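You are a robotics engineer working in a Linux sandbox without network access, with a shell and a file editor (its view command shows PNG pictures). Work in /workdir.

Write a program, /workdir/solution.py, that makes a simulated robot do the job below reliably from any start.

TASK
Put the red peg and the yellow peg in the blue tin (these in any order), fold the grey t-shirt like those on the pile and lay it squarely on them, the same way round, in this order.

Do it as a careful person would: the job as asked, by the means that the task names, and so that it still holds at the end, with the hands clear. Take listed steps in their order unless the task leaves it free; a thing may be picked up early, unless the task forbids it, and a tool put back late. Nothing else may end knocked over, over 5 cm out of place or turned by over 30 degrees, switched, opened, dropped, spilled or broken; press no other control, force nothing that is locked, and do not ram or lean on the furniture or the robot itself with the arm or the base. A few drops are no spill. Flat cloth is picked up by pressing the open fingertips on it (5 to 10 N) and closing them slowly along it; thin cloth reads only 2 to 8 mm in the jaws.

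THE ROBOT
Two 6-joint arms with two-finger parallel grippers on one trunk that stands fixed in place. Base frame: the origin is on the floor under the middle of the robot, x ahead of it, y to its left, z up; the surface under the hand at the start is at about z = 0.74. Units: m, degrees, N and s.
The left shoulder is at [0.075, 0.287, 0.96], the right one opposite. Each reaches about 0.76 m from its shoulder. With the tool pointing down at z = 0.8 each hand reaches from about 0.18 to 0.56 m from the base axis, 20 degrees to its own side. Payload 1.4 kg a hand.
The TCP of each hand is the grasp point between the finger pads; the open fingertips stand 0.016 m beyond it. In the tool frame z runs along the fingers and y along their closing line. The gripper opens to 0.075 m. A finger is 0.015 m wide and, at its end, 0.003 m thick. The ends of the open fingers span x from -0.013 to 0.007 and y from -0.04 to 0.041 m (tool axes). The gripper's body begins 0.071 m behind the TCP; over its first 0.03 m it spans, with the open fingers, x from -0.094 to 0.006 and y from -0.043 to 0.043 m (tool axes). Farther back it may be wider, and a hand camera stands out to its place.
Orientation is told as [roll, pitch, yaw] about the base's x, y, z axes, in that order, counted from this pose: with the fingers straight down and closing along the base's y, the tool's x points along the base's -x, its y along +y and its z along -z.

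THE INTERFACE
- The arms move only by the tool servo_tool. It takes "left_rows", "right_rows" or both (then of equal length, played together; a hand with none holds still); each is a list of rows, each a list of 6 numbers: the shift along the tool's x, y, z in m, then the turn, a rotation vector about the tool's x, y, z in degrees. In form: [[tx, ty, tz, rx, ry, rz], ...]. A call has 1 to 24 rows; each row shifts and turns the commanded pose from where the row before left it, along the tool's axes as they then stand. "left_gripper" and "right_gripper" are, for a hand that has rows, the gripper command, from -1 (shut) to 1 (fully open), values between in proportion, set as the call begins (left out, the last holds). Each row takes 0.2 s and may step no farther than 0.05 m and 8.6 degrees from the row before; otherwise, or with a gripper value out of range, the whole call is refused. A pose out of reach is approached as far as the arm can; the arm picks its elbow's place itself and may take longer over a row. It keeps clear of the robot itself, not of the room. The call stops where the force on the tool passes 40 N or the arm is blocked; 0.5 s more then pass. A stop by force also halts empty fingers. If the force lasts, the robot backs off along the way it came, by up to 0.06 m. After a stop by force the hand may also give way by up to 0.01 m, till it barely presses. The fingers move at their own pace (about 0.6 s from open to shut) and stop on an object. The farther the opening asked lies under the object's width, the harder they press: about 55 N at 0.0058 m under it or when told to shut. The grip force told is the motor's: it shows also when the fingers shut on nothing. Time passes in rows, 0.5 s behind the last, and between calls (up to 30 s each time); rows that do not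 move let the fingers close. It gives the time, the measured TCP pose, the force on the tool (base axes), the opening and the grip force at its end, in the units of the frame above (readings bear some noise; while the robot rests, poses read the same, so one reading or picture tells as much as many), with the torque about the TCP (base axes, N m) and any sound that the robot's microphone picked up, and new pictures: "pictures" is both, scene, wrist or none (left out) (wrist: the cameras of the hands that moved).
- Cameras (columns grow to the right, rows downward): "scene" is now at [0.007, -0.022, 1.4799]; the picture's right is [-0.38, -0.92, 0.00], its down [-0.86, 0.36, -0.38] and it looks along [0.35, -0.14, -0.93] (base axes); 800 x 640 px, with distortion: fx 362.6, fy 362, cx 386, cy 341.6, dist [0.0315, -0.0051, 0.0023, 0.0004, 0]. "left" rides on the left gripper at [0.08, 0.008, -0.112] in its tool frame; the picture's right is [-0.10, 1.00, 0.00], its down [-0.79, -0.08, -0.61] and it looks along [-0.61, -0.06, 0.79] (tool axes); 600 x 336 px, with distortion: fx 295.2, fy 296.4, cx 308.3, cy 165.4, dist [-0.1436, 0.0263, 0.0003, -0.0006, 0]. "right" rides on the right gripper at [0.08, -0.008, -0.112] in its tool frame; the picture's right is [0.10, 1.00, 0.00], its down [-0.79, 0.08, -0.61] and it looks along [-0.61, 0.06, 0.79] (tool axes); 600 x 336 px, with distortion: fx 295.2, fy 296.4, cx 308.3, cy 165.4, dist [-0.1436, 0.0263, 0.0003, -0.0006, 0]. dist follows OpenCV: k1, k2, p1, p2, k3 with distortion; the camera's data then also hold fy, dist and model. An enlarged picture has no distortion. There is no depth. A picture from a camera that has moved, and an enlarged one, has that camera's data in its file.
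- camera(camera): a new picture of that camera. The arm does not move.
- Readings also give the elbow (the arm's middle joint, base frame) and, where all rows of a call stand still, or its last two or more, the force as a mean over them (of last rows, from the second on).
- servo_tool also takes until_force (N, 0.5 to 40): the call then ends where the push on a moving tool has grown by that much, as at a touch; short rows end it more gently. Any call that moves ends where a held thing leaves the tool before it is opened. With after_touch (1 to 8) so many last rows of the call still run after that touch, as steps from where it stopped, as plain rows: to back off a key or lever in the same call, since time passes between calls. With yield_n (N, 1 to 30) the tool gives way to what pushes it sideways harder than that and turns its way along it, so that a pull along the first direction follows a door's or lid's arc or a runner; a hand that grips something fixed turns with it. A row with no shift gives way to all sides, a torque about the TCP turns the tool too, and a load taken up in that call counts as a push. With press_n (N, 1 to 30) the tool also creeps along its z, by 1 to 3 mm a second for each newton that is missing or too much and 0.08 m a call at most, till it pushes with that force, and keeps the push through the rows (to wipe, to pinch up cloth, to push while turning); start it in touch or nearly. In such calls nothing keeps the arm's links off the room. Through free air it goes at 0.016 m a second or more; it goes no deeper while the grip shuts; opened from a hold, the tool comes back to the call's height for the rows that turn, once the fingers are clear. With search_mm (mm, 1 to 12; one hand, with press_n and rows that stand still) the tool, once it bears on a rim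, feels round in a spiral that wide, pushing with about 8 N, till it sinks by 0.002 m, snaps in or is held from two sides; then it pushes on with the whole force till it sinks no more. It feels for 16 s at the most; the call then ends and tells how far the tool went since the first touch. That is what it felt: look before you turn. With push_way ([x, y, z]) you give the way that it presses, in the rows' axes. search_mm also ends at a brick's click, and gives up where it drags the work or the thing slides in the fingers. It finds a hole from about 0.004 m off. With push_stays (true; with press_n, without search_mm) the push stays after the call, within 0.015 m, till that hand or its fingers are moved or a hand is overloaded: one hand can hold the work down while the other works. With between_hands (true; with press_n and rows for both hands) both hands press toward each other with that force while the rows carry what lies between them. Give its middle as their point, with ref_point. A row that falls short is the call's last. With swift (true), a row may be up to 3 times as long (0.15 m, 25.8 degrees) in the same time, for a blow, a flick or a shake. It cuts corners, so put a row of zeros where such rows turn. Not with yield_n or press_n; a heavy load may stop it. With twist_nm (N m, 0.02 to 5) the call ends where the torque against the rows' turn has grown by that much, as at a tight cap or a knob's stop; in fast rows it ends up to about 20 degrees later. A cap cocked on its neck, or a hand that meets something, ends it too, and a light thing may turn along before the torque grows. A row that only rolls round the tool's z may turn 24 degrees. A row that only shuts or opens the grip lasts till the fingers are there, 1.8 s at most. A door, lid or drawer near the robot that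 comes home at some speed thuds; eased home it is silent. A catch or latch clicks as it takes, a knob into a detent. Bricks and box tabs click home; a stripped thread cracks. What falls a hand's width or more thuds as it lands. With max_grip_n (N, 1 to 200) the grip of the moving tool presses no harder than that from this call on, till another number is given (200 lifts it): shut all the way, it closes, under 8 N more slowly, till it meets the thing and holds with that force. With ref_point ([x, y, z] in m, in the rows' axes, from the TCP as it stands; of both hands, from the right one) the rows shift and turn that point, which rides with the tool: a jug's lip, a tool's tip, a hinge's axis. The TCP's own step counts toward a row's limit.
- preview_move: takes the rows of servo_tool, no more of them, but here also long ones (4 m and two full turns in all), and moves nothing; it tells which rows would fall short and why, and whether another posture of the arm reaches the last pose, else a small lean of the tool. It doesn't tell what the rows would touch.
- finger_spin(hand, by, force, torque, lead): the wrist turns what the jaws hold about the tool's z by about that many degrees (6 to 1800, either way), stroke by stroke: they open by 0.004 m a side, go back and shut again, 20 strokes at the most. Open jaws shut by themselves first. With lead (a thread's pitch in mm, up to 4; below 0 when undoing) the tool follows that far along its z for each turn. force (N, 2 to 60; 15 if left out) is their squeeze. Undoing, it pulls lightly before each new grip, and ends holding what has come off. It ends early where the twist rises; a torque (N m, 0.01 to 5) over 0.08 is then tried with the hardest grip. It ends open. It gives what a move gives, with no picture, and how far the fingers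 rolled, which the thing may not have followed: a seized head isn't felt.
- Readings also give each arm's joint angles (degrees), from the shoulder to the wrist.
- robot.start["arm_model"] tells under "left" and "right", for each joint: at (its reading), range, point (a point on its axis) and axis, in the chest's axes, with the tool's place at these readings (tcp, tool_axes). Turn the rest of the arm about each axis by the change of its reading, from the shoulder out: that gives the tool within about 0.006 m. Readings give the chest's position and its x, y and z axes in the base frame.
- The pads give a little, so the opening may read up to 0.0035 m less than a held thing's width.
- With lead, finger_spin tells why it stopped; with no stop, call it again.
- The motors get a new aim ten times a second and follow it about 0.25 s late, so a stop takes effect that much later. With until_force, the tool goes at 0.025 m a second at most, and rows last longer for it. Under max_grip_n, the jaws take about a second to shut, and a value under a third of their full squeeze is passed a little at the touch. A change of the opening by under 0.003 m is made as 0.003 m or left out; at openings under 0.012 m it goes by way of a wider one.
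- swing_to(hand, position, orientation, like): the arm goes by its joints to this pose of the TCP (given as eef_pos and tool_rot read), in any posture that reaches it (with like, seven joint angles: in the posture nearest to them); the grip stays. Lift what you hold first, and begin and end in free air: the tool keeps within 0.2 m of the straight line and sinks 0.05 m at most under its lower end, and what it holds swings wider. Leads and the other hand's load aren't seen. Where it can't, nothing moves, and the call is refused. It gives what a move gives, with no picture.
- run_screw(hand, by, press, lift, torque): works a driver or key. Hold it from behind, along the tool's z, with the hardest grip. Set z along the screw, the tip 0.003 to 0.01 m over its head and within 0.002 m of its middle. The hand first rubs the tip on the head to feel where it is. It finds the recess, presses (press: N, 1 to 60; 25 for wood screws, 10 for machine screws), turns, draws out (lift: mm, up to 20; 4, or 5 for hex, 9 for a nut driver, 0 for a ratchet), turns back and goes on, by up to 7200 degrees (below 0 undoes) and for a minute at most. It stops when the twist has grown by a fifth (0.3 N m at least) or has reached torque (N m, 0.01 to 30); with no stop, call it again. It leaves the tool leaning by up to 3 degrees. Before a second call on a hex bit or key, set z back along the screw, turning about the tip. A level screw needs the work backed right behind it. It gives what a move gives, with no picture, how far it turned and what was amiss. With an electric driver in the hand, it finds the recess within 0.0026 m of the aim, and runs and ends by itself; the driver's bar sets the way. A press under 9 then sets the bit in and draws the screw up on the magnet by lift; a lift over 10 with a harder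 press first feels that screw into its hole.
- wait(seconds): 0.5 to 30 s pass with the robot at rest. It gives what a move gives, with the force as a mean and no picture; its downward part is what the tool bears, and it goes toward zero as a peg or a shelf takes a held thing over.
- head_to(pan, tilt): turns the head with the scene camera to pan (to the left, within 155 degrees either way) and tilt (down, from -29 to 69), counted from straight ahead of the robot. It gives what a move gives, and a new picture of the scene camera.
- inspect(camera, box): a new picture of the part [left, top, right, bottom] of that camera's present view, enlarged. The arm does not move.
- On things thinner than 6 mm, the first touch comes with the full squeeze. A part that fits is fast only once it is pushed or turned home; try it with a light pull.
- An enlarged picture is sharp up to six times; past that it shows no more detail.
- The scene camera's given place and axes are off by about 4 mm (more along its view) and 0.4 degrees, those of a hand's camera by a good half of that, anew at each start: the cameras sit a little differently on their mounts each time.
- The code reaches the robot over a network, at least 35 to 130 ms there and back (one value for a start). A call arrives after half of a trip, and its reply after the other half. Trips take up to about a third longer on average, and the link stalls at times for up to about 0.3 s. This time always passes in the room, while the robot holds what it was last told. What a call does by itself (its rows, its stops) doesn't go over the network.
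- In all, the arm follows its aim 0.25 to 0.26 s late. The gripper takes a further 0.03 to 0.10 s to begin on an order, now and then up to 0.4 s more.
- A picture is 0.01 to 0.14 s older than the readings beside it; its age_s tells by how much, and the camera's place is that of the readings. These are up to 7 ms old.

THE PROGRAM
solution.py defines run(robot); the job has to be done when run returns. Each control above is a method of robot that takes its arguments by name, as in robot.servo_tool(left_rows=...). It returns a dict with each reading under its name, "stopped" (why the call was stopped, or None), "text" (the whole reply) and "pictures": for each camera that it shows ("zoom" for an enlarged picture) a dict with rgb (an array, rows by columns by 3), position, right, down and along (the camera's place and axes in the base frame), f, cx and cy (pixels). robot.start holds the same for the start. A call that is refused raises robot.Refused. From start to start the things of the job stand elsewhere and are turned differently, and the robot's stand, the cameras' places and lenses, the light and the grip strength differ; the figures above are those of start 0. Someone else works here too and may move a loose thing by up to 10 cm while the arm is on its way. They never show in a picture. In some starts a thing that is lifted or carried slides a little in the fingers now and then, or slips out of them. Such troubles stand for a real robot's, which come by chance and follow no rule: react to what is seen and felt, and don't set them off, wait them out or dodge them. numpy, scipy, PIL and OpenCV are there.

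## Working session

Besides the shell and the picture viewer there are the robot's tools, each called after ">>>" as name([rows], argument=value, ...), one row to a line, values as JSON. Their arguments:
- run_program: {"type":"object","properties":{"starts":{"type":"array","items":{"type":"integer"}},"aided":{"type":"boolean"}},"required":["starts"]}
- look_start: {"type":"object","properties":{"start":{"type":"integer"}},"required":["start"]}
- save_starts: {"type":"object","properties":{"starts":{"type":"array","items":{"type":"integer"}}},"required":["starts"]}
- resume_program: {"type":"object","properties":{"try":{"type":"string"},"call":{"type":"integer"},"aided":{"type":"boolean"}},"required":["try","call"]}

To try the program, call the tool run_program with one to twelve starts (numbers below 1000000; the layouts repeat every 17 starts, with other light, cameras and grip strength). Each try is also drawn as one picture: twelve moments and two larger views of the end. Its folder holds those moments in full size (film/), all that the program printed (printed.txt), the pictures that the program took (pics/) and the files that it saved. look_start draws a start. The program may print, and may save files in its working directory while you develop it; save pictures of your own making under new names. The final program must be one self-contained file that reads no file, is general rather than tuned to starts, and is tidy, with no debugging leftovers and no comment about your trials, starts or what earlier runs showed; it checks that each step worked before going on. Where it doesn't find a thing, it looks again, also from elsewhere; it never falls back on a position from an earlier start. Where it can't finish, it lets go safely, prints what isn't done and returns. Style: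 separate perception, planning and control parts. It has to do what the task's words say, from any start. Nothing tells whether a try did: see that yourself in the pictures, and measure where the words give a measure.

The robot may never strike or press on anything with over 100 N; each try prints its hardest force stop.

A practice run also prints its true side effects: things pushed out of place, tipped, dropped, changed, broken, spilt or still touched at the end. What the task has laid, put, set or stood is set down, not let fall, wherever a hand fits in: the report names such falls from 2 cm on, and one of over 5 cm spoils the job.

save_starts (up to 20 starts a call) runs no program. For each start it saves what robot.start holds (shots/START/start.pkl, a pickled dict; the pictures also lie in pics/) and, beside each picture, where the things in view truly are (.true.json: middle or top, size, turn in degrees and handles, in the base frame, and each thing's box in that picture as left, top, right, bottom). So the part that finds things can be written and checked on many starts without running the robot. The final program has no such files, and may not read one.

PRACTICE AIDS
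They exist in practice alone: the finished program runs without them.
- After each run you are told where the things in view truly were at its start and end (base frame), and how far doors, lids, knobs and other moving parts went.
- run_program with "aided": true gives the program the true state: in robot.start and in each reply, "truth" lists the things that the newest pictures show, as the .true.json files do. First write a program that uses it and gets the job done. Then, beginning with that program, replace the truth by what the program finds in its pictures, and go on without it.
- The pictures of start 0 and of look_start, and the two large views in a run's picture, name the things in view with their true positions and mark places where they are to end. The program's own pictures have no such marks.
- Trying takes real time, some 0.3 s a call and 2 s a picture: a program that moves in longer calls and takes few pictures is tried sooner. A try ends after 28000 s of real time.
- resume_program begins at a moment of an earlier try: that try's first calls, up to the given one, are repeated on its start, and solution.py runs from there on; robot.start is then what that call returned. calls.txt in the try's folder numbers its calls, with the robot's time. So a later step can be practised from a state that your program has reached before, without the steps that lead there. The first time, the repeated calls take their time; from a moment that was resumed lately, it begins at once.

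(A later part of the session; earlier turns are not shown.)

```bash
cd /workdir && cat src/2_see.py
```

```text
# ======================================================================================
# Perception
# ======================================================================================

def disc(radius):
    size = 2 * max(1, int(round(radius))) + 1
    return cv2.getStructuringElement(cv2.MORPH_ELLIPSE, (size, size))


def opened(mask, radius):
    return cv2.morphologyEx(mask.astype(np.uint8), cv2.MORPH_OPEN, disc(radius)) > 0


def closed(mask, radius):
    return cv2.morphologyEx(mask.astype(np.uint8), cv2.MORPH_CLOSE, disc(radius)) > 0


def grown(mask, radius):
    return cv2.dilate(mask.astype(np.uint8), disc(radius)) > 0


def contours(mask, least=30):
    """The outer contours of a mask's patches of at least so many pixels, largest first."""
    found, _ = cv2.findContours(mask.astype(np.uint8), cv2.RETR_EXTERNAL, cv2.CHAIN_APPROX_NONE)
    found = sorted(found, key=cv2.contourArea, reverse=True)
    return [contour[:, 0] for contour in found if cv2.contourArea(contour) >= least]


def enclosing_box(points):
    """The smallest rectangle round points, with its u along the longer side."""
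    centre, size, angle = cv2.minAreaRect(np.float32(points * 1000))
    yaw = angle if size[0] >= size[1] else angle + 90
    return Box(np.array(centre) / 1000, wrap(yaw, 180), np.sort(size)[::-1] / 1000)


class Picture:
    """A camera's picture, with its geometry and with the colours that tell the things apart.

    Colours are ratios between channels and are counted from the green table's, so they hold
    in shadow and under a colour cast.
    """

    def __init__(self, data):
        self.position = np.array(data["position"], float)
        self.axes = np.array([data["right"], data["down"], data["along"]], float)
        self.focal = np.array([data["f"], data.get("fy", data["f"])], float)
        self.centre = np.array([data["cx"], data["cy"]], float)
        self.lens = np.array(data.get("dist", np.zeros(5)), float)
        smooth = cv2.GaussianBlur(np.float32(data["rgb"]), (0, 0), 1.0)
        red, green, blue = np.moveaxis(np.log(smooth + 6), -1, 0)
        self.shape, self.brightness = red.shape, red
        greenness = green - (red + blue) / 2
        sample = (greenness > 0.15) & (greenness < 0.35) & (red < green)
        if not sample.any():
            sample = np.ones(self.shape, bool)
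        greenness, reddish, yellowish = (channel - np.median(channel[sample])
                                         for channel in (greenness, red - green, green - blue))
        self.table = opened((greenness > -0.11) & (reddish < 0.25), 1)
        self.masks = {"red": (reddish > 0.55) & (reddish - 1.3 * yellowish > 0.55),
                      "yellow": (yellowish > 0.3) & (reddish > 0.12) & (greenness > 0.02),
                      "orange": (reddish > 0.33) & (yellowish > 0.03),
                      "blue": (reddish + yellowish < -0.33) & (reddish < 0.03)}

    def project(self, points):
        local = (np.asarray(points, float) - self.position) @ self.axes.T
        x, y = np.moveaxis(local[..., :2] / np.maximum(local[..., 2:], 1e-3), -1, 0)
        k1, k2, p1, p2, k3 = self.lens
        r2 = np.minimum(x * x + y * y, 3)
        gain = 1 + r2 * (k1 + r2 * (k2 + r2 * k3))
        bent = [x * gain + 2 * p1 * x * y + p2 * (r2 + 2 * x * x),
                y * gain + 2 * p2 * x * y + p1 * (r2 + 2 * y * y)]
        return np.stack(bent, axis=-1) * self.focal + self.centre

    def rays(self, pixels):
        flat = (np.reshape(pixels, (-1, 1, 2)) - self.centre) / self.focal
        return at_height(cv2.undistortPoints(flat, np.eye(3), self.lens)[:, 0], 1) @ self.axes

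    def on_level(self, pixels, z):
        """Where the pixels' rays meet the level z."""
        rays = self.rays(pixels)
        reach = (z - self.position[2]) / np.minimum(rays[:, 2:], -0.02)
        return self.position[:2] + rays[:, :2] * reach

    def pixels_per_metre(self, point):
        return self.focal[0] / max((point - self.position) @ self.axes[2], 0.05)

    def sample(self, image, points):
        """An image's values at the pixels of points; zero outside the picture."""
        rows_columns = self.project(points)[:, ::-1].T
        return ndimage.map_coordinates(np.float32(image), rows_columns, order=1)

    def filled(self, pixels):
        mask = np.zeros(self.shape, np.uint8)
        cv2.fillPoly(mask, [np.int32(pixels)], 1)
        return mask > 0

    def table_top(self):
        """The part of the picture that the table spans, with what lies on it."""
        patches = contours(opened(self.table, 3), least=0.01 * self.table.size)
        if not patches:
            return np.zeros(self.shape, bool)
        return self.filled(cv2.convexHull(np.vstack(patches)))

    def without_border(self, mask, width=4):
        inner = np.zeros(self.shape, bool)
        inner[width:-width, width:-width] = True
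        return mask & inner


# ---------------------------------------------------------------------------- pegs and tin

def find_peg(picture, colour, ground=TABLE):
    """The peg of that colour, taken to lie at that height."""
    mask = opened(closed(picture.masks[colour] & picture.table_top(), 2), 1)
    boxes = [enclosing_box(picture.on_level(contour, ground + PEG_SIZE[2] / 2)) for contour in contours(mask)]
    pegs = [box for box in boxes if 0.055 < box.size[0] < 0.125 and 0.008 < box.size[1] < 0.05]
    return min(pegs, key=lambda box: abs(box.size[0] - PEG_SIZE[0]), default=None)


def tin_shell(tin):
    """Points round the tin's foot and rim."""
    half = TIN_INSIDE / 2 + TIN_WALL
    corner = half - [(0, 0.008), (0.0024, 0.0024), (0.008, 0)]
    ring = tin.to_base(np.vstack([corner * signs for signs in ((1, 1), (1, -1), (-1, 1), (-1, -1))]))
    return np.vstack([at_height(ring, TABLE), at_height(ring, TIN_RIM)])


def silhouette(picture, points):
    pixels = picture.project(points)
    return pixels[cv2.convexHull(np.float32(pixels), returnPoints=False)[:, 0]]


def convex_part(pixels):
    """Those of a patch's border pixels that lie on its convex hull."""
    hull = np.float64(cv2.convexHull(pixels)[:, 0])
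    return pixels[signed_distance(hull, pixels) > -2]


def find_tin(picture):
    """The inside of the blue tin, from a picture of the scene camera."""
    best, best_share = None, 0.55
    for contour in contours(closed(opened(picture.masks["blue"], 1), 2), least=150):
        rough = enclosing_box(picture.on_level(contour, (TABLE + TIN_RIM) / 2))
        if not 0.08 < rough.size[1] <= rough.size[0] < 0.19:
            continue
        unit = picture.pixels_per_metre(at_height(rough.origin, TABLE))
        patch = picture.filled(contour)
        if picture.table[grown(patch, 0.015 * unit) & ~grown(patch, 0.005 * unit)].mean() < 0.4:
            continue
        edge = convex_part(contour)
        edge = edge[::max(1, len(edge) // 100)]

        def misfit(place):
            shell = silhouette(picture, tin_shell(Frame(place[:2], place[2])))
            return signed_distance(shell, edge) / unit + 0.002      # its colour fades before its edge

        for yaw in (-65, -20, 25, 70):
            place = robust_fit(misfit, [*rough.origin, yaw], [0.02, 0.02, 30], (0.006, 0.002))
            share = np.mean(np.exp(-(misfit(place) / 0.004) ** 2))
            if share > best_share:
                best, best_share = Box(place[:2], wrap(place[2], 180), TIN_INSIDE), share
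    return best


def peg_is_in_tin(picture, colour, tin):
    """Whether the peg shows within the tin's rim, and nowhere across it."""
    rim = picture.project(at_height(tin.polygon, TIN_RIM))
    unit = picture.pixels_per_metre(at_height(tin.origin, TIN_RIM))
    pixels = np.argwhere(opened(picture.masks[colour], 1))[:, ::-1]
    if not len(pixels):
        return False
    gaps = signed_distance(rim, pixels) / unit
    inside, across = np.sum(gaps < 0), np.sum((gaps > 0.004) & (gaps < 0.04))
    return inside / unit ** 2 > 1e-4 and across < 0.03 * inside


# ---------------------------------------------------------------------------- cloth

@dataclass(frozen=True)
class Outline:
    """A patch of cloth: all of its contour, and the points of it that border on bare table."""
    contour: np.ndarray
    edge: np.ndarray
    z: float

    @property
    def area(self):
        return cv2.contourArea(np.float32(self.contour))

    @property
    def middle(self):
        moments = cv2.moments(np.float32(self.contour))
        return np.array([moments["m10"], moments["m01"]]) / moments["m00"]

    def extreme(self, way):
        """The point that lies farthest that way."""
        reach = self.contour @ way
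        return self.contour[reach > reach.max() - 0.002].mean(axis=0)


def cloth_outlines(picture, z, least_area=0.012, least_on_table=0.4):
    """The light patches on the table that are large enough for a garment."""
    unit = picture.pixels_per_metre(np.array([0.45, -0.2, TABLE]))
    top = picture.table_top()
    weight = np.float32(picture.table)
    blur = (int(0.3 * unit) | 1,) * 2
    table_brightness = cv2.blur(picture.brightness * weight, blur) / (cv2.blur(weight, blur) + 1e-6)
    dark = opened(~picture.table & (picture.brightness < table_brightness), 0.012 * unit)
    coloured = grown(opened(np.any(list(picture.masks.values()), axis=0), 0.002 * unit), 2)
    cloth = opened(top & ~picture.table & ~grown(dark, 2) & ~coloured, 0.004 * unit)
    bordering = picture.without_border(grown(picture.table, 2) & ~grown(~top, 0.004 * unit))
    outlines = []
    for contour in contours(cloth, least=least_area * unit ** 2):
        contour = contour[::max(1, int(0.003 * unit))]
        points = picture.on_level(contour, z)
        on_table = bordering[contour[:, 1], contour[:, 0]]
        if on_table.mean() > least_on_table:
            outlines.append(Outline(points, points[on_table], z))
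    return outlines


def cloth_edges(picture, z):
    """The points where cloth borders on bare table, also where the arms cut it up in the picture."""
    return np.vstack([np.zeros((0, 2))] + [outline.edge for outline in cloth_outlines(picture, z, 0.001, 0.05)])


def outline_near(picture, places, z):
    """The patch of cloth that lies nearest to one of these places."""
    def gap(outline):
        return np.linalg.norm(outline.middle - np.reshape(places, (-1, 2)), axis=1).min()

    outlines = [outline for outline in cloth_outlines(picture, z)
                if signed_distance(outline.contour, places).min() < 0.05]
    return min(outlines, key=gap, default=None)


def share_on(polygon, points):
    """The share of points that lie on the polygon's outline."""
    return np.mean(np.abs(signed_distance(polygon, points)) < 0.007)


EDGE_SCALES = (0.03, 0.01, 0.003)


def find_flat_shirt(picture):
    """The frame at the middle of the flat shirt's hem, and the shirt's outline."""
    polygon = shirt_polygon({})
    for outline in cloth_outlines(picture, TABLE + LAYER):
        if outline.area < 0.12:
            continue
        place = robust_fit(
            lambda p: signed_distance(polygon, Frame(p[:2], p[2]).to_own(outline.edge)),
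            [*(outline.middle - [SHIRT_LENGTH / 2, 0]), 0], [0.1, 0.1, 30], EDGE_SCALES)
        shirt = Frame(place[:2], place[2])
        if share_on(polygon, shirt.to_own(outline.edge)) > 0.5:
            whole = shirt.to_base(along_sides(polygon))     # the arms' plate may hide the hem
            hidden = whole[np.linalg.norm(whole[:, None] - outline.edge, axis=-1).min(axis=1) > 0.012]
            return shirt, Outline(outline.contour, np.vstack([outline.edge, hidden]), outline.z)
    return None


def find_half_folded_shirt(picture, expected):
    """The shirt's frame, its outline, and the v of its left fold at hem and shoulder."""
    outline = outline_near(picture, expected.to_base([SHIRT_LENGTH / 2, 0]), TABLE + LAYER)
    if outline is None:
        return None
    fold = FOLDED_SIZE[1] / 2
    place = robust_fit(
        lambda p: signed_distance(shirt_polygon({"left": p[3:]}), Frame(p[:2], p[2]).to_own(outline.edge)),
        [*expected.origin, expected.yaw, fold, fold], [0.05, 0.05, 15, 0.02, 0.02], EDGE_SCALES)
    shirt, left_fold = Frame(place[:2], place[2]), place[3:]
    if share_on(shirt_polygon({"left": left_fold}), shirt.to_own(outline.edge)) < 0.4:
        return None
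    return shirt, outline, left_fold


def find_lifted_shirt(picture, expected, side, folds):
    """The shirt's frame while the hands hold up that side of it."""
    polygon, points = shirt_polygon(folds), cloth_edges(picture, TABLE + LAYER)
    own = expected.to_own(points)
    points = points[(SIDE[side] * own[:, 1] < 0.09) & (np.abs(signed_distance(polygon, own)) < 0.06)]
    if len(points) < 60:
        return None
    place = robust_fit(lambda p: signed_distance(polygon, Frame(p[:2], p[2]).to_own(points)),
                       [*expected.origin, expected.yaw], [0.03, 0.03, 6], EDGE_SCALES)
    shirt = Frame(place[:2], place[2])
    return shirt if share_on(polygon, shirt.to_own(points)) > 0.5 else None


def find_held_fold(picture, expected, side, folds):
    """How wide that side is at hem and shoulder, while the hands still hold it."""
    points = cloth_edges(picture, TABLE + 2 * LAYER)
    points = points[np.abs(signed_distance(shirt_polygon(folds), expected.to_own(points))) < 0.04]
    if len(points) < 60:
        return None

    def misfit(p):
        return signed_distance(shirt_polygon({**folds, side: p[3:]}), Frame(p[:2], p[2]).to_own(points))

    place = robust_fit(misfit, [*expected.origin, expected.yaw, *folds[side]], [0.005, 0.005, 1, 0.02, 0.02], EDGE_SCALES[1:])
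    return place[3:] if np.mean(np.abs(misfit(place)) < 0.007) > 0.5 else None


def fit_box(outline, expected):
    """The rectangle along an outline; of its ways round, the one nearest the expected."""
    rough = enclosing_box(outline.contour)
    period = 180 if expected.size[0] > 1.5 * expected.size[1] else 90
    yaw = expected.yaw + wrap(rough.yaw - expected.yaw, period)
    place = robust_fit(
        lambda p: signed_distance(Box(p[:2], p[2], p[3:]).polygon, outline.edge),
        [*outline.middle, yaw, *expected.size], [0.05, 0.05, 20, 0.03, 0.03], (0.03, 0.012, 0.005))
    return Box(place[:2], place[2], place[3:])


def find_bundle(picture, before, expected, z):
    """The rectangle and the outline of the folded shirt, between where it was and where it was sent."""
    outline = outline_near(picture, np.linspace(before.origin, expected.origin, 5), z)
    if outline is None or len(outline.edge) < 0.7 * len(outline.contour):
        return None
    return fit_box(outline, expected), outline


def find_pile(picture, shirt_at):
    """The rectangle and the outline of the pile, which is apart from the shirt being folded."""
    piles = []
    for outline in cloth_outlines(picture, PILE_TOP - 0.008):
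        if signed_distance(outline.contour, shirt_at)[0] < 0:
            continue
        box = fit_box(outline, Box(outline.middle, 0, FOLDED_SIZE))
        if np.abs(box.size - FOLDED_SIZE).max() < 0.035 and share_on(box.polygon, outline.edge) > 0.5:
            middle = box.to_base([(FOLDED_SIZE[0] - box.size[0]) / 3, 0])   # its collar end slopes away
            piles.append((Box(middle, box.yaw, FOLDED_SIZE), outline))
    return min(piles, key=lambda pile: distance(pile[0].origin, shirt_at), default=None)


def find_hem(picture, expected):
    """The frame at the middle of a strip's near end; the hands may hide the rest of the strip."""
    points = cloth_edges(picture, TABLE + 2 * LAYER)
    points = points[(np.abs(expected.to_own(points) - [0.03, 0]) < [0.13, 0.16]).all(axis=1)]
    if len(points) < 40:
        return None

    def misfit(place):
        end = np.array([(0, 0.5), (0, -0.5), (1, -0.5), (1, 0.5)]) * [1, place[3]]
        return signed_distance(end, Frame(place[:2], place[2]).to_own(points))

    nearest = expected.to_base([np.percentile(expected.to_own(points)[:, 0], 15), 0])
    place = robust_fit(misfit, [*nearest, expected.yaw, 0.2], [0.03, 0.03, 6, 0.03], (0.02, 0.006))
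    return Frame(place[:2], place[2]) if np.mean(np.abs(misfit(place)) < 0.01) > 0.5 else None


def find_far_fold(picture, hem):
    """How far from the hem the fold lies on the left and on the right; the hands may hide the rest."""
    points = hem.to_own(cloth_edges(picture, TABLE + 3 * LAYER))
    u, v = points[(np.abs(points - [FOLDED_SIZE[0], 0]) < [0.05, 0.085]).all(axis=1)].T
    if len(u) < 25:
        return None
    return robust_fit(lambda ends: np.interp(-v, [-0.09, 0.09], ends) - u, [np.median(u)] * 2, [0.03] * 2, EDGE_SCALES)


# ---------------------------------------------------------------------------- from a hand

# Where a hand's own fingers show in its camera, as shares of the picture's width and height.
FINGERS_IN_VIEW = np.array([(0.41, 0.33), (0.625, 0.33), (0.83, 0.74), (0.83, 1), (0.2, 1), (0.2, 0.74)])
SHUT_FINGERS_IN_VIEW = np.array([(0.47, 0.35), (0.565, 0.35), (0.71, 0.76), (0.72, 1), (0.31, 1), (0.32, 0.76)])


def seen_from(error, tip, points):
    """Points as the readings place them for a hand that is off by error (shift, then turn)."""
    turn = Rotation.from_rotvec(error[3:], degrees=True).as_matrix()
    return (points - tip - error[:3]) @ turn + tip


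def hand_error(picture, tip, outline, radius):
    """How far a hand's fingertips truly lie from tip, by where its camera shows an outline."""
    near = np.linalg.norm(outline.edge - tip[:2], axis=1) < radius
    points = at_height(outline.edge[near], outline.z)
    table = np.uint8(closed(picture.table, 2))
    gaps = cv2.distanceTransform(table, cv2.DIST_L2, 5) - cv2.distanceTransform(1 - table, cv2.DIST_L2, 5)
    gaps = cv2.GaussianBlur(gaps, (0, 0), 1.5)
    in_view = picture.without_border(~picture.filled(FINGERS_IN_VIEW * picture.shape[::-1]), 12)
    points = points[picture.sample(in_view, points) > 0.5]
    if len(points) < 12:
        return None

    def misfit(error):
        pixels = picture.project(seen_from(error, tip, points))
        return ndimage.map_coordinates(gaps, pixels[:, ::-1].T, order=1, mode="nearest")

    error = robust_fit(misfit, np.zeros(6), [0.008] * 3 + [3.5] * 3, (50, 20, 10, 5, 2.5))
    trusted = np.mean(np.abs(misfit(error)) < 4) > 0.4 and np.abs(error[:3]).max() < 0.03
    return error[:3] if trusted else None


def tin_from_hand(picture, tip, expected):
    """The tin, placed as the readings of the hand whose camera shows it would place it."""
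    blue = closed(opened(picture.masks["blue"], 1), 2)
    hidden = (grown(picture.masks["red"] | picture.masks["yellow"], 3)
              | picture.filled(SHUT_FINGERS_IN_VIEW * picture.shape[::-1]))
    parts = contours(blue & picture.table_top(), least=150)
    if not parts:
        return None
    edge = convex_part(np.vstack(parts))
    rough = picture.on_level((edge.min(axis=0) + edge.max(axis=0)) / 2, (TABLE + TIN_RIM) / 2)[0]
    edge = edge[picture.without_border(~hidden)[edge[:, 1], edge[:, 0]]]
    if len(edge) < 40:
        return None
    edge = edge[::max(1, len(edge) // 150)]

    def misfit(place):
        shell = seen_from(np.r_[0, 0, place[3:], 0], tip, tin_shell(Frame(place[:2], place[2])))
        return signed_distance(silhouette(picture, shell), edge)

    best, best_share = None, 0.5
    for guess in (expected.origin, rough):
        place = robust_fit(misfit, [*guess, expected.yaw, 0, 0, 0],
                           [0.03, 0.03, 10, 0.006, 3, 3], (20, 6, 2))
        share = np.mean(np.abs(misfit(place)) < 2.5)
        if share > best_share:
            best, best_share = Box(place[:2], place[2], TIN_INSIDE), share + 0.1
    return best


def peg_in_hand(picture, colour, middle, along):
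    """How far the held peg's middle lies from that point, along the peg; None if not seen."""
    parts = contours(closed(opened(picture.masks[colour], 1), 3), least=100)
    if not parts:
        return None
    across = np.cross(along, picture.position - middle)
    normal = np.cross(across, along)
    rays = picture.rays(np.vstack(parts))
    points = picture.position + rays * ((middle - picture.position) @ normal / (rays @ normal))[:, None]
    points = points[np.abs((points - middle) @ across) < 0.02 * np.linalg.norm(across)]
    if not len(points):
        return None
    ends = np.percentile((points - middle) @ along, [1, 99])
    return float(ends.mean()) if abs(ends[1] - ends[0] - PEG_SIZE[0]) < 0.035 else None


class Eyes:
    """Takes the scene camera's pictures, and looks again when a thing is not found."""

    HEAD_POSES = ((-20, 62), (0, 55), (-40, 55))

    def __init__(self, robot):
        self.robot = robot
        self.head = None
        self.overview = None

    def whole(self, head=HEAD_POSES[0]):
        if head == self.head:
            reply = self.robot.camera(camera="scene")
        else:
            reply = self.robot.head_to(pan=head[0], tilt=head[1])
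        self.head, self.overview = head, Picture(reply["pictures"]["scene"])
        return self.overview

    def close_up(self, place, radius):
        if self.head != self.HEAD_POSES[0]:
            self.whole()
        ring = at_height([place[:2] + radius * direction(a) for a in range(0, 360, 30)], TABLE)
        pixels = self.overview.project(ring)
        limit = np.array(self.overview.shape[::-1])
        low = np.clip(pixels.min(axis=0), 0, limit - 60)
        high = np.clip(pixels.max(axis=0), low + 60, limit)
        reply = self.robot.inspect(camera="scene", box=[int(x) for x in (*low, *high)])
        return Picture(reply["pictures"]["zoom"])

    def glance(self, finder, place, radius):
        """What finder makes of a single picture, taken while the hands hold something."""
        return finder(self.close_up(place, radius))

    def pictures(self, place, radius):
        if place is not None:
            yield self.close_up(place, radius)
        for head in self.HEAD_POSES:
            yield self.whole(head)

    def find(self, name, finder, place=None, radius=0.35):
        """What finder makes of the first picture that shows the thing."""
        for picture in self.pictures(place, radius):
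            found = finder(picture)
            if found is not None:
                return found
        raise Setback(f"the {name} was not found")
```

```bash
cd /workdir && cat src/3_plan.py
```

```text
# ======================================================================================
# Planning
# ======================================================================================

UPPER_ARM, FOREARM, ELBOW_OFFSET = 0.264, 0.2522, 13.8
WRIST_LINK, WRIST_TO_TCP = 0.074, np.array([0.044, 0, 0.1663])
# The outermost points of a hand in its tool frame: its camera, then its body's corners.
HAND_CORNERS = np.array([(x, side * y, z) for x, y, z in
                         ((0.097, 0.01, -0.128), (-0.092, 0.061, -0.061), (0.005, 0.061, -0.059))
                         for side in (-1, 1)])
HAND_CAMERA, CAMERA_RADIUS = np.array([0.08, 0, -0.112]), 0.035
WRIST_ROOM = 0.145          # between a wrist and the other arm
TRAVEL_HEIGHT = 0.85
GOOD_MARGIN = 10


def azimuth(hand, point):
    return heading(np.asarray(point)[:2] - SHOULDER[hand][:2])


def sag(hand, tip):
    """How far a stretched arm hangs below its readings."""
    return np.array([0, 0, -0.03 * max(0.0, distance(tip, SHOULDER[hand]) - 0.3)])


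def grid(*ranges):
    return [values.ravel() for values in np.meshgrid(*ranges, indexing="ij")]


def reach_margin(hand, tcp, axes):
    """The degrees left to the nearest joint stop; 1.7 mm left to full stretch count as one."""
    wrist = tcp - axes @ WRIST_TO_TCP - SHOULDER[hand]
    radius = np.linalg.norm(wrist[..., :2], axis=-1)
    outward = at_height(wrist[..., :2] / radius[..., None], 0)
    fingers, back = axes[..., 2], -axes[..., 0]
    pitch = np.arctan2(-(fingers * outward).sum(-1), -fingers[..., 2])
    sideways = np.arcsin(np.clip(np.cross(outward, fingers)[..., 2], -1, 1))
    ahead = np.cos(pitch)[..., None] * outward - np.sin(pitch)[..., None] * [0, 0, 1]
    roll = np.arctan2((back * np.cross(ahead, fingers)).sum(-1), (back * ahead).sum(-1))
    out, up = radius + WRIST_LINK * np.sin(pitch) - 0.02, wrist[..., 2] + WRIST_LINK * np.cos(pitch)
    span = np.hypot(out, up)

    def angle_between(a, b, opposite):
        return np.arccos(np.clip((a * a + b * b - opposite ** 2) / (2 * a * b), -1, 1))

    shoulder = np.degrees(np.arctan2(out, up) - angle_between(UPPER_ARM, span, FOREARM))
    elbow = 180 - np.degrees(angle_between(UPPER_ARM, FOREARM, span)) + ELBOW_OFFSET
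    bend = 180 + np.degrees(pitch) - shoulder - elbow
    return np.min([600 * (UPPER_ARM + FOREARM - span), 175 - elbow, 88 - np.abs(bend),
                   88 - np.abs(np.degrees(sideways)), 118 - np.abs(np.degrees(roll))], axis=0)


def hand_corners(tcp, axes):
    return tcp[..., None, :] + np.einsum("...ij,kj->...ki", axes, HAND_CORNERS)


def plate_clearance(tcp, axes):
    x, y, z = np.moveaxis(hand_corners(tcp, axes), -1, 0)
    return np.max([x - PLATE_FRONT, z - PLATE_TOP, np.abs(y) - PLATE_HALF_WIDTH], axis=0).min(axis=-1)


def table_clearance(tcp, axes):
    camera = (tcp + axes @ HAND_CAMERA)[..., 2] - CAMERA_RADIUS
    return np.minimum(camera, hand_corners(tcp, axes)[..., 2].min(axis=-1) - 0.012) - TABLE


def shortfall(hand, tcp, axes, margin=GOOD_MARGIN):
    """By how much poses miss being well within reach and clear all round; zero if they don't."""
    clearance = np.minimum(plate_clearance(tcp, axes) - 0.014, table_clearance(tcp, axes))
    return 1.5 * np.maximum(0, margin - reach_margin(hand, tcp, axes)) + 1000 * np.maximum(0, -clearance)


def hand_pose(hand, tip, yaw, tilt, roll=0.0, level=False, partner=None, under=None):
    """The workable pose with the fingertips at tip that is nearest to these angles.

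    With level, the roll is kept, so that both fingertips meet the cloth. With partner, the
    place of the other hand's fingertips, the hand keeps to its own half of the room between.
    With under, the pose of the other hand, the wrist keeps clear of the arm that reaches past.
    """
    tip = np.asarray(tip, float)
    turns, tilts, rolls = grid(np.arange(-45, 46, 5), np.arange(-24, 49, 2),
                               [0] if level else np.arange(-32, 33, 4))
    axes = tool_axes(yaw + turns, tilt + tilts, roll + rolls)
    tcp = tip - tip_offset(axes)
    cost = (turns / 12) ** 2 + (tilts / 12) ** 2 + (rolls / 10) ** 2 + shortfall(hand, tcp, axes)
    if partner is not None:
        across = (hand_corners(tcp, axes) - tip)[..., :2] @ direction(heading(partner[:2] - tip[:2]))
        cost += 1000 * np.maximum(0, across.max(axis=1) - distance(partner, tip) / 2)
    if under is not None:
        arm = Frame(SHOULDER[OTHER[hand]][:2], azimuth(OTHER[hand], under.tcp - under.axes @ WRIST_TO_TCP))
        cost += 1000 * np.maximum(0, WRIST_ROOM - SIDE[hand] * arm.to_own(tcp - axes @ WRIST_TO_TCP)[:, 1])
    return Pose(tip, axes[np.argmin(cost)])


def within_reach(hand, pose):
    """The pose, drawn towards the shoulder and away from the plate as far as needed."""
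    inward = -0.004 * at_height(direction(azimuth(hand, pose.tip)), 0)
    while distance(pose.tip, SHOULDER[hand]) > 0.3 and reach_margin(hand, pose.tcp, pose.axes) < 3:
        pose = pose.shifted(inward)
    while plate_clearance(pose.tcp, pose.axes) < 0.01:
        pose = pose.shifted([0.003, 0, 0.002])
    return pose


def route(hand, start, goal, height=TRAVEL_HEIGHT, steps=8):
    """A way up to a free height, round the shoulder without swinging wide, and down to the goal."""
    def polar(pose):
        bearing = azimuth(hand, pose.tip)
        yaw, tilt, roll = pose.angles
        return np.array([bearing, distance(pose.tip, SHOULDER[hand]), max(pose.tip[2], height),
                         wrap(yaw - bearing), tilt, roll])

    poses, side = [], SIDE[hand]
    widest = max(side * start.tip[1], side * goal.tip[1], 0.45)
    for bearing, radius, z, yaw, tilt, roll in np.linspace(polar(start), polar(goal), steps + 1):
        outward = side * direction(bearing)[1]
        if outward > 0:
            radius = min(radius, (widest - side * SHOULDER[hand][1]) / outward)
        tip = at_height(SHOULDER[hand][:2] + radius * direction(bearing), z)
        poses.append(within_reach(hand, Pose(tip, tool_axes(bearing + yaw, tilt, roll))))
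    return poses + [goal]


# Where the arms hide nothing from the scene camera.
PARKED = {"left": Pose(np.array([0.25, 0.42, 0.985]), tool_axes(20, 10)),
          "right": Pose(np.array([0.07, -0.57, 0.965]), tool_axes(-88, 10))}


# ---------------------------------------------------------------------------- pegs

@dataclass(frozen=True)
class HeldPeg:
    """A peg's middle and its axes (along, across, up), in the tool frame."""
    middle: np.ndarray
    axes: np.ndarray

    @staticmethod
    def taken(peg, ground, pose):
        yaw = pose.angles[0]
        along = direction(yaw + wrap(peg.yaw - yaw, 180))
        lengthwise = at_height(direction(yaw), 0)
        reach = (peg.origin - pose.tcp[:2]) @ along
        middle = reach * lengthwise + [0, 0, ground + PEG_SIZE[2] / 2 - pose.tcp[2]]
        axes = np.array([lengthwise, np.cross([0, 0, 1], lengthwise), [0, 0, 1]])
        return HeldPeg(middle @ pose.axes, axes @ pose.axes)

    @property
    def corners(self):
        signs = np.transpose(grid((-1, 1), (-1, 1), (-1, 1)))
        return self.middle + (signs * PEG_SIZE / 2) @ self.axes

    def slid(self, by):
        return HeldPeg(self.middle + by * self.axes[0], self.axes)


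def plan_peg_grasp(hand, peg, ground, tin, yaw=None):
    """A grasp across the peg; the farther the tin, the flatter, and the nearer to one end.

    With yaw, the hand keeps to that way round if it can.
    """
    far = distance(tin.origin, SHOULDER[hand])
    tilt = np.interp(far, [0.5, 0.6, 0.7], [10, 22, 36])
    from_middle = np.interp(far, [0.6, 0.75], [0, 0.025])
    yaws, tilts, rolls = grid((peg.yaw, peg.yaw + 180), np.arange(0, 61, 2), np.arange(-20, 21, 4))
    axes = tool_axes(yaws, tilts, rolls)
    fingers = axes[:, :, 2]
    beyond = fingers[:, :2] * (PEG_SIZE[2] / 2 - 0.003) / -fingers[:, 2:]
    tips = at_height(peg.origin - from_middle * direction(yaws).T + beyond, ground + 0.003)
    tcp = tips - tip_offset(axes)
    wanted = azimuth(hand, peg.origin) if yaw is None else yaw
    best = np.argmin(((tilts - tilt) / 12) ** 2 + (rolls / 5) ** 2 + (wrap(yaws - wanted) / 60) ** 2
                     + shortfall(hand, tcp, axes) + shortfall(hand, tcp + [0, 0, 0.04], axes, 2))
    return Pose(tips[best], axes[best])


def plan_peg_release(hand, tin, held, lane):
    """The pose that brings the held peg lowest and clearest into the tin; lane picks its half."""
    turns, tilts, nearer, aside = grid(np.arange(-45, 46, 5), np.arange(8, 65, 2),
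                                       np.arange(0, 0.03, 0.004), np.arange(0, 0.017, 0.004))
    yaws = azimuth(hand, tin.origin) + turns
    axes = tool_axes(yaws, tilts)
    along, across = direction(yaws).T, direction(yaws + 90).T
    spots = tin.origin - nearer[:, None] * along + lane * aside[:, None] * across
    footprint = np.stack([spots + a * PEG_SIZE[0] / 2 * along + b * PEG_SIZE[1] / 2 * across
                          for a in (-1, 1) for b in (-1, 1)], axis=1)
    room = (TIN_INSIDE / 2 - np.abs(tin.to_own(footprint))).min(axis=(1, 2))

    fingers = np.transpose(grid([0.007], [-0.016, 0.016], np.arange(0.016, -0.07, -0.006)))
    tcp = at_height(spots, TIN_FLOOR) - axes @ held.middle
    points = tcp[:, None] + np.einsum("nij,kj->nki", axes, np.vstack([held.corners, fingers]))
    inside = (np.abs(tin.to_own(points)) < TIN_INSIDE / 2 - 0.002).all(axis=-1)
    fall = (np.where(inside, TIN_FLOOR, TIN_RIM) + 0.004 - points[..., 2]).max(axis=1)
    fall += np.maximum(0, -0.008 - table_clearance(tcp + fall[:, None] * [0, 0, 1], axes))
    tcp[:, 2] += fall
    stretch = 1.7 * np.maximum(0, 3.6 - reach_margin(hand, tcp, axes))
    best = np.argmax(1000 * (np.minimum(room, 0.013) + 0.25 * aside - 0.15 * fall) - stretch)
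    return Pose(tcp[best] + tip_offset(axes[best]) - 0.005 * at_height(along[best], 0), axes[best])


def plan_tin_lookout(hand, tin, release):
    """A pose over the tin's near side from which the hand's camera sees the tin round the fingers."""
    yaw, tilt, _ = release.angles
    back = min(0.05 * np.tan(np.radians(min(tilt + 30, 80))), 0.125)
    return hand_pose(hand, at_height(tin.origin - back * direction(yaw), TIN_RIM + 0.035), yaw, tilt - 3)


# ---------------------------------------------------------------------------- folding

# Where the sides are pinched, in the shirt's frame (left side).
SLEEVE_GRIP, HEM_GRIP = np.array([0.371, 0.268]), np.array([0.028, 0.173])
SIDE_OPENING, SHOULDER_OPENING, CORNER_OPENING = 0.034, 0.036, 0.055
HALF_WIDTH = 0.103          # of the strip that the folded sides leave; it spreads a little later on
SHOULDER_REACH = 0.6        # the x up to which the hands can take the shoulders


def plan_work_place(shirt, tin):
    """Where the shirt is to lie for folding: each hand reaches the hem's other corner squarely.

    The collar is swung to the right to keep the tin clear; the farther, the less room is asked.
    """
    right_hem = np.array([max(PLATE_FRONT + 0.07, shirt.origin[0] + 0.008), -0.138])
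    swept = Box(np.array([SHIRT_LENGTH / 2 - 0.01, -0.2]), 0, np.array([SHIRT_LENGTH - 0.02, 0.4 + FOLDED_SIZE[1]]))
    for yaw in range(-3, -25, -1):
        place = Frame(right_hem - Frame(np.zeros(2), yaw).to_base(HEM_GRIP * [1, -1]), yaw)
        if signed_distance(swept.polygon, place.to_own(tin_shell(tin))).min() > 0.04 + 0.0008 * yaw:
            break
    return place


def plan_straightening(shirt):
    """Where the half-folded shirt is drawn to by its right side: away from the tin, and straight."""
    pivot = np.array([SLEEVE_GRIP[0], 0])
    return Frame(shirt.to_base(pivot - [0, 0.03]) - pivot, 0.0)


def hanging_loss(height, tautness=0.12):
    """How much nearer than its length a dragged cloth's edge is when it is held that high."""
    length = np.sqrt(height ** 2 + 2 * tautness * height)
    return length - tautness * np.arcsinh(length / tautness)


def held_spot(frame, pinch, opening, middle):
    """The spot that a pinch holds, in a frame: what lay under the finger nearer the cloth's middle."""
    way = direction(pinch.angles[0] + 90)
    return frame.to_own(pinch.tip[:2] + opening / 2 * way * np.sign(way @ (middle - pinch.tip[:2])))


def pinch_attempts(pose, inward):
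    """A pinch, then others farther in on the cloth; most lean on the outer finger, to catch the edge."""
    yaw, tilt, roll = pose.angles
    inner_finger = np.sign(direction(yaw + 90) @ inward[:2])
    return [Pose(pose.tip + deeper * inward, tool_axes(yaw, tilt, roll + lean * inner_finger))
            for deeper, lean in ((0, 1.5), (0.003, 3.5), (0.006, -2))]


def hand_path(hand, tips, first, last, shares=None, under=None):
    """Poses through tips; shares tell how far the hand's angles have gone over from first to last."""
    shares = shares or np.linspace(0, 1, len(tips) + 1)[1:]
    return [hand_pose(hand, tip, *np.add(first, share * np.subtract(last, first)), under=other)
            for tip, share, other in zip(tips, shares, under or [None] * len(tips))]


def plan_lookout(hand, pinch, height=0.04):
    """A pose over a pinch from which the hand's camera sees the spot beyond the fingertips."""
    yaw, tilt, _ = pinch.angles
    ahead = max(0, 0.04 - height * np.tan(np.radians(min(tilt + 32, 80))))
    return within_reach(hand, pinch.shifted(at_height(ahead * direction(yaw), height)))


def side_angles(angles, side, frame):
    """A hand's angles, given for a frame's left side, as they are on that side."""
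    return np.multiply(angles, [SIDE[side], 1, SIDE[side]]) + [frame.yaw, 0, 0]


@dataclass(frozen=True)
class SideHold:
    """How a hand carries its part of the shirt's left side."""
    grip: np.ndarray    # where it pinches
    height: float       # while it drags the shirt
    loss: float         # how much nearer than its length the cloth then is
    tautening: float    # how far it is shifted towards the collar
    pinching: tuple     # its angles as it pinches,
    dragging: tuple     # while it drags
    laying: tuple       # and as it lays the side down
    way_over: tuple     # (past the fold, height) in lengths of the flap, and the share of its turn


# The hem's flap is short and stiff: it is lifted till it hangs, and then lowered from above.
HEM_HOLD = SideHold(HEM_GRIP, 0.04, 0.004, 0.002, (0, -25, 0), (5, -10, 30), (5, -12, 38),
                    ((0, 1, 0.6), (0.5, 1.3, 1), (0.9, 0.75, 1), (1, 0, 1)))
SLEEVE_HOLD = SideHold(SLEEVE_GRIP, 0.115, 0.021, 0.005, (-18, 22, 0), (-5, 28, 0), (-30, 40, 0),
                       ((0, 0.87, 0.25), (0.5, 0.75, 0.5), (0.87, 0.43, 0.75), (0.985, 0.15, 1)))
SIDE_HOLDS = {side: {OTHER[side]: HEM_HOLD, side: SLEEVE_HOLD} for side in SIDE}
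LAYING_HEIGHT = 0.023


def plan_side_pinches(shirt, side):
    """The pinches on a side of the shirt: the other side's hand at the hem, its own at the sleeve."""
    return {hand: hand_pose(hand, at_height(shirt.to_base(hold.grip * [1, SIDE[side]]), TABLE),
                            *side_angles(hold.pinching, side, shirt), level=True)
            for hand, hold in SIDE_HOLDS[side].items()}


def side_paths(side, tips, first, last, shares):
    """Both hands' paths along a side; the hand at the hem keeps clear of the arm that reaches past."""
    paths = {}
    for hand in (side, OTHER[side]):
        paths[hand] = hand_path(hand, tips[hand], first[hand], last[hand], shares.get(hand), paths.get(side))
    return paths


def pinched_spots(shirt, side, pinches):
    """The spots of a side, in the shirt's frame, that these pinches take."""
    middle = shirt.to_base([SHIRT_LENGTH / 2, 0])
    return {hand: held_spot(shirt, pinches[hand], SIDE_OPENING, middle) + [hold.tautening, 0]
            for hand, hold in SIDE_HOLDS[side].items()}


def dragged_spots(shirt, side, spots, poses):
    """Those spots, checked by where the hands are once the cloth is taut; in doubt, the flap is short."""
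    checked = {}
    for hand, hold in SIDE_HOLDS[side].items():
        (u, v), (hand_u, hand_v) = spots[hand], shirt.to_own(poses[hand].tip)
        doubt = abs(hand_v + SIDE[side] * hold.loss - v)
        checked[hand] = np.array([(u + hand_u) / 2, v - SIDE[side] * doubt])
    return checked


def plan_side_drag(shirt, place, side, pinches):
    """Lift a side and drag the shirt to its place by it."""
    sign, holds, tips = SIDE[side], SIDE_HOLDS[side], {}
    for hand, spot in pinched_spots(shirt, side, pinches).items():
        hold = holds[hand]
        start = pinches[hand].tip[:2] - sign * hanging_loss(hold.height) * shirt.axes[1]
        end = place.to_base(spot - [0, sign * 1.3 * hold.loss])
        tips[hand] = at_height(np.linspace(start, end, 3), TABLE + hold.height)
    return side_paths(side, tips, {hand: pose.angles for hand, pose in pinches.items()},
                      {hand: side_angles(hold.dragging, side, place) for hand, hold in holds.items()}, {})


def plan_side_fold(shirt, side, spots, widths):
    """Take the held spots over, so that the side is left a little wider than widths (hem, shoulder)."""
    sign, holds, tips = SIDE[side], SIDE_HOLDS[side], {}
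    for (hand, hold), width in zip(holds.items(), widths + 0.008):
        flap = sign * spots[hand][1] - width
        tips[hand] = [at_height(shirt.to_base([spots[hand][0], sign * (width - past * flap)]),
                                TABLE + max(LAYING_HEIGHT, 0.006 + up * flap)) for past, up, _ in hold.way_over]
    return side_paths(side, tips, {hand: side_angles(hold.dragging, side, shirt) for hand, hold in holds.items()},
                      {hand: side_angles(hold.laying, side, shirt) for hand, hold in holds.items()},
                      {hand: [share for _, _, share in hold.way_over] for hand, hold in holds.items()})


def plan_right_widths(left):
    """At the hem the right side makes up for the left one; at the shoulder it keeps the collar in the middle."""
    return HALF_WIDTH + np.array([-0.3, 0.3]) * np.clip(left - HALF_WIDTH, -0.02, 0.02) - [0, 0.006]


def plan_drawing_in(poses, inward, excess):
    """Draw a laid flap farther over, by each hand as far as the fold lies too far out there."""
    paths = {}
    for hand, too_far in excess.items():
        too_far = np.clip(too_far, 0, 0.02)
        shift = at_height(2 * too_far * inward, 0)
        paths[hand] = [poses[hand].shifted(0.6 * shift).raised(too_far), poses[hand].shifted(shift)]
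    return paths


def plan_laying_back(hand, path, now, outward):
    """The way back along a path from where a hand has got to, to lay its cloth out flat again."""
    reached = int(np.argmin([np.linalg.norm(pose.tip - now.tip) for pose in path]))
    back = path[:reached][::-1] or [now]
    tip = back[-1].tip[:2] + hanging_loss(max(0, back[-1].tip[2] - TABLE)) * outward
    return back + [hand_pose(hand, at_height(tip, TABLE + 0.012), *back[-1].angles[:2])]


def plan_pull_nearer(strip, outline):
    """The right hand's stroke, near the hem, that brings the shoulders within reach; None if they are."""
    corners = shoulder_corners(strip, outline)
    shift = max(np.mean([corner[0] for corner in corners.values()]) - SHOULDER_REACH,
                *(distance(corner, SHOULDER[hand]) - SHOULDER_REACH - 0.03 for hand, corner in corners.items()))
    if shift < 0.015:
        return None
    shift = np.array([-shift - 0.008, 0])
    hem = strip.corner((-1, 0))
    start = hem + max(0.06, PLATE_FRONT + 0.075 - shift[0] - hem[0]) * strip.axes[0]
    end = hand_pose("right", at_height(start + shift, TABLE + 0.006), strip.yaw, -10, level=True)
    return {"right": [end.shifted(at_height(-shift, 0)), end]}


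def shoulder_corners(strip, outline):
    return {hand: outline.extreme(direction(strip.yaw + 55 * side)) for hand, side in SIDE.items()}


def edge_pinch(hand, point, outward, tilt, inside=0.012, lean=7, partner=None):
    """A pinch over a thick edge: one finger on the table outside it and one on the cloth."""
    bearing = azimuth(hand, point)
    yaw = bearing + wrap(heading(outward) + 90 - bearing, 180)
    outer_finger = np.sign(direction(yaw + 90) @ outward)
    tip = at_height(point - inside * outward, TABLE + 0.008)
    return hand_pose(hand, tip, yaw, tilt, -lean * outer_finger, level=True, partner=partner)


def plan_shoulder_pinches(strip, outline):
    corners = shoulder_corners(strip, outline)
    return {hand: edge_pinch(hand, corners[hand] - 0.014 * side * strip.axes[1],
                             direction(strip.yaw + 17 * side), 25, 0.002, 2, corners[OTHER[hand]])
            for hand, side in SIDE.items()}


def plan_both_hands(frame, profile, half_span, angles):
    """Paths side by side along a frame's u; profile and the left hand's angles go by waypoint."""
    return {hand: [hand_pose(hand, at_height(frame.to_base([u, side * half_span]), z),
                             *side_angles(lean, hand, frame), partner=frame.to_base([u, -side * half_span]))
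                   for (u, z), lean in zip(profile, angles)]
            for hand, side in SIDE.items()}


class ShoulderFold:
    """Lift the shoulders, which draws the hem away from the robot, and lay them on the hem."""

    HEIGHT = 0.22
    HANGING, LAYING = (-70, 30, 8), (-90, 25, 18)       # the left hand's angles
    LENGTH = 0.232                                      # from hem to fold, with the collar on the hem

    def __init__(self, strip, outline):
        self.pinches = plan_shoulder_pinches(strip, outline)
        self.lane = Frame(np.mean([pose.tip[:2] for pose in self.pinches.values()], axis=0), strip.yaw)
        held = np.array([held_spot(self.lane, pose, SHOULDER_OPENING, strip.origin) for pose in self.pinches.values()])
        collar = self.lane.to_own([outline.extreme(direction(strip.yaw + 12 * side)) for side in SIDE.values()])
        self.collar = collar.mean(axis=0) - held.mean(axis=0)
        self.half_span = distance(*held) / 2 + 0.005

    def lift(self):
        first = np.mean([(pose.angles - [self.lane.yaw, 0, 0]) * [SIDE[hand], 1, SIDE[hand]]
                         for hand, pose in self.pinches.items()], axis=0)
        profile = [(-0.01, TABLE + 0.05), (-0.005, TABLE + 0.14), (0.01, TABLE + self.HEIGHT)]
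        return plan_both_hands(self.lane, profile, self.half_span, np.linspace(first, self.HANGING, 4)[1:])

    def hem_when_lifted(self):
        u = 0.01 + self.collar[0] - SHIRT_LENGTH + hanging_loss(self.HEIGHT, 0.06)
        return Frame(self.lane.to_base([u, 0]), self.lane.yaw)

    def over(self, hem):
        """The way over; it ends a little short, and aside so that collar and shoulders share any offset."""
        end, reach = self.collar[0] + 0.006, FOLDED_SIZE[0] - self.collar[0]
        profile = [(end + reach * ahead, TABLE + 0.015 + reach * up)
                   for ahead, up in ((1, 0.9), (0.65, 0.68), (0.35, 0.42), (0.12, 0.18), (0, 0.02))]
        aside = -np.clip(self.collar[1] / 2, -0.01, 0.01)
        return plan_both_hands(Frame(hem.to_base([0, aside]), hem.yaw), profile, self.half_span,
                               np.linspace(self.HANGING, self.LAYING, 5))


def plan_turning_stroke(bundle, goal):
    """Both hands' poses as they press near opposite corners and turn the bundle to goal."""
    turn = goal.yaw - bundle.yaw
    way = [Frame(origin, bundle.yaw + turn * share)
           for origin, share in zip(np.linspace(bundle.origin, goal.origin, 5), np.linspace(0, 1, 5))]
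    spots = np.transpose(grid((-1, 1), (-1, 1))) * (bundle.size / 2 - [0.045, 0.035])
    left = max(spots, key=lambda spot: way[2].to_base(spot)[1])
    paths = {}
    for hand, spot in (("left", left), ("right", -left)):
        yaw = azimuth(hand, way[2].to_base(spot)) - way[2].yaw
        paths[hand] = [hand_pose(hand, at_height(place.to_base(spot * spread), TABLE + 0.012), yaw + place.yaw, 10,
                                 partner=place.to_base(-spot))
                       for place, spread in zip(way, (1, 1.03, 1.04, 1.04, 1.04))]
    return paths


def plan_slide(hand, bundle, goal):
    """A stroke that takes the bundle to goal: pressed on ahead of its middle, it trails straight."""
    way = heading(goal.origin - bundle.origin)
    lever = 0.065 * direction(way - goal.yaw)
    start, end = bundle.to_base(lever), goal.to_base(lever) + 0.012 * direction(way)
    yaw = azimuth(hand, end) + wrap(way + 90 - azimuth(hand, end), 180)
    yaw, tilt, _ = hand_pose(hand, at_height(end, TABLE + 0.04), yaw, 10, level=True).angles
    return {hand: [hand_pose(hand, at_height(tip, TABLE + 0.015), yaw + turn, tilt, level=True)
                   for tip, turn in zip(np.linspace(start, end, 3), np.linspace(wrap(bundle.yaw - goal.yaw), 0, 3))]}


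def trailing_yaw(bundle, lever, way):
    """A bundle's yaw once it has been drawn through way, by the spot at lever from its centre."""
    yaw, inertia = bundle.yaw, (bundle.size ** 2).sum() / 12 + lever @ lever
    for step in np.repeat(np.diff(way, axis=0) / 10, 10, axis=0):
        arm = Frame(np.zeros(2), yaw).to_base(lever)
        yaw += np.degrees((arm[0] * step[1] - arm[1] * step[0]) / inertia)
    return yaw


def plan_drawing_on(hand, bundle, outline, pile, pinch):
    """The way of the held corner, bent so that the bundle comes to trail square on the pile."""
    held = held_spot(bundle, pinch, CORNER_OPENING, bundle.origin)
    lever = held - bundle.to_own(outline.middle)
    start, end = bundle.to_base(held), pile.to_base(held - [(pile.size[0] - bundle.size[0]) / 4, 0])
    pull = direction(pile.yaw + heading(lever))
    bends = [end - 0.6 * distance(start, end) * pull + aside * direction(heading(pull) + 90)
             for aside in np.arange(-0.04, 0.041, 0.004)]
    bend = min(bends, key=lambda bend: abs(wrap(trailing_yaw(bundle, lever, [start, bend, end]) - pile.yaw - V["bias"])))
    tips = [at_height(place, PILE_TOP + height) for place, height in (
        (pinch.tip[:2] + 0.02 * pull, 0.022), (bend, V["h"][0]), ((bend + end) / 2, V["h"][1]),
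        (end - 0.012 * pull, 0.085), (end + 0.003 * pull, 0.02))]
    return hand_path(hand, tips, pinch.angles, (heading(pull) + 90, 25, 8)), pull
```

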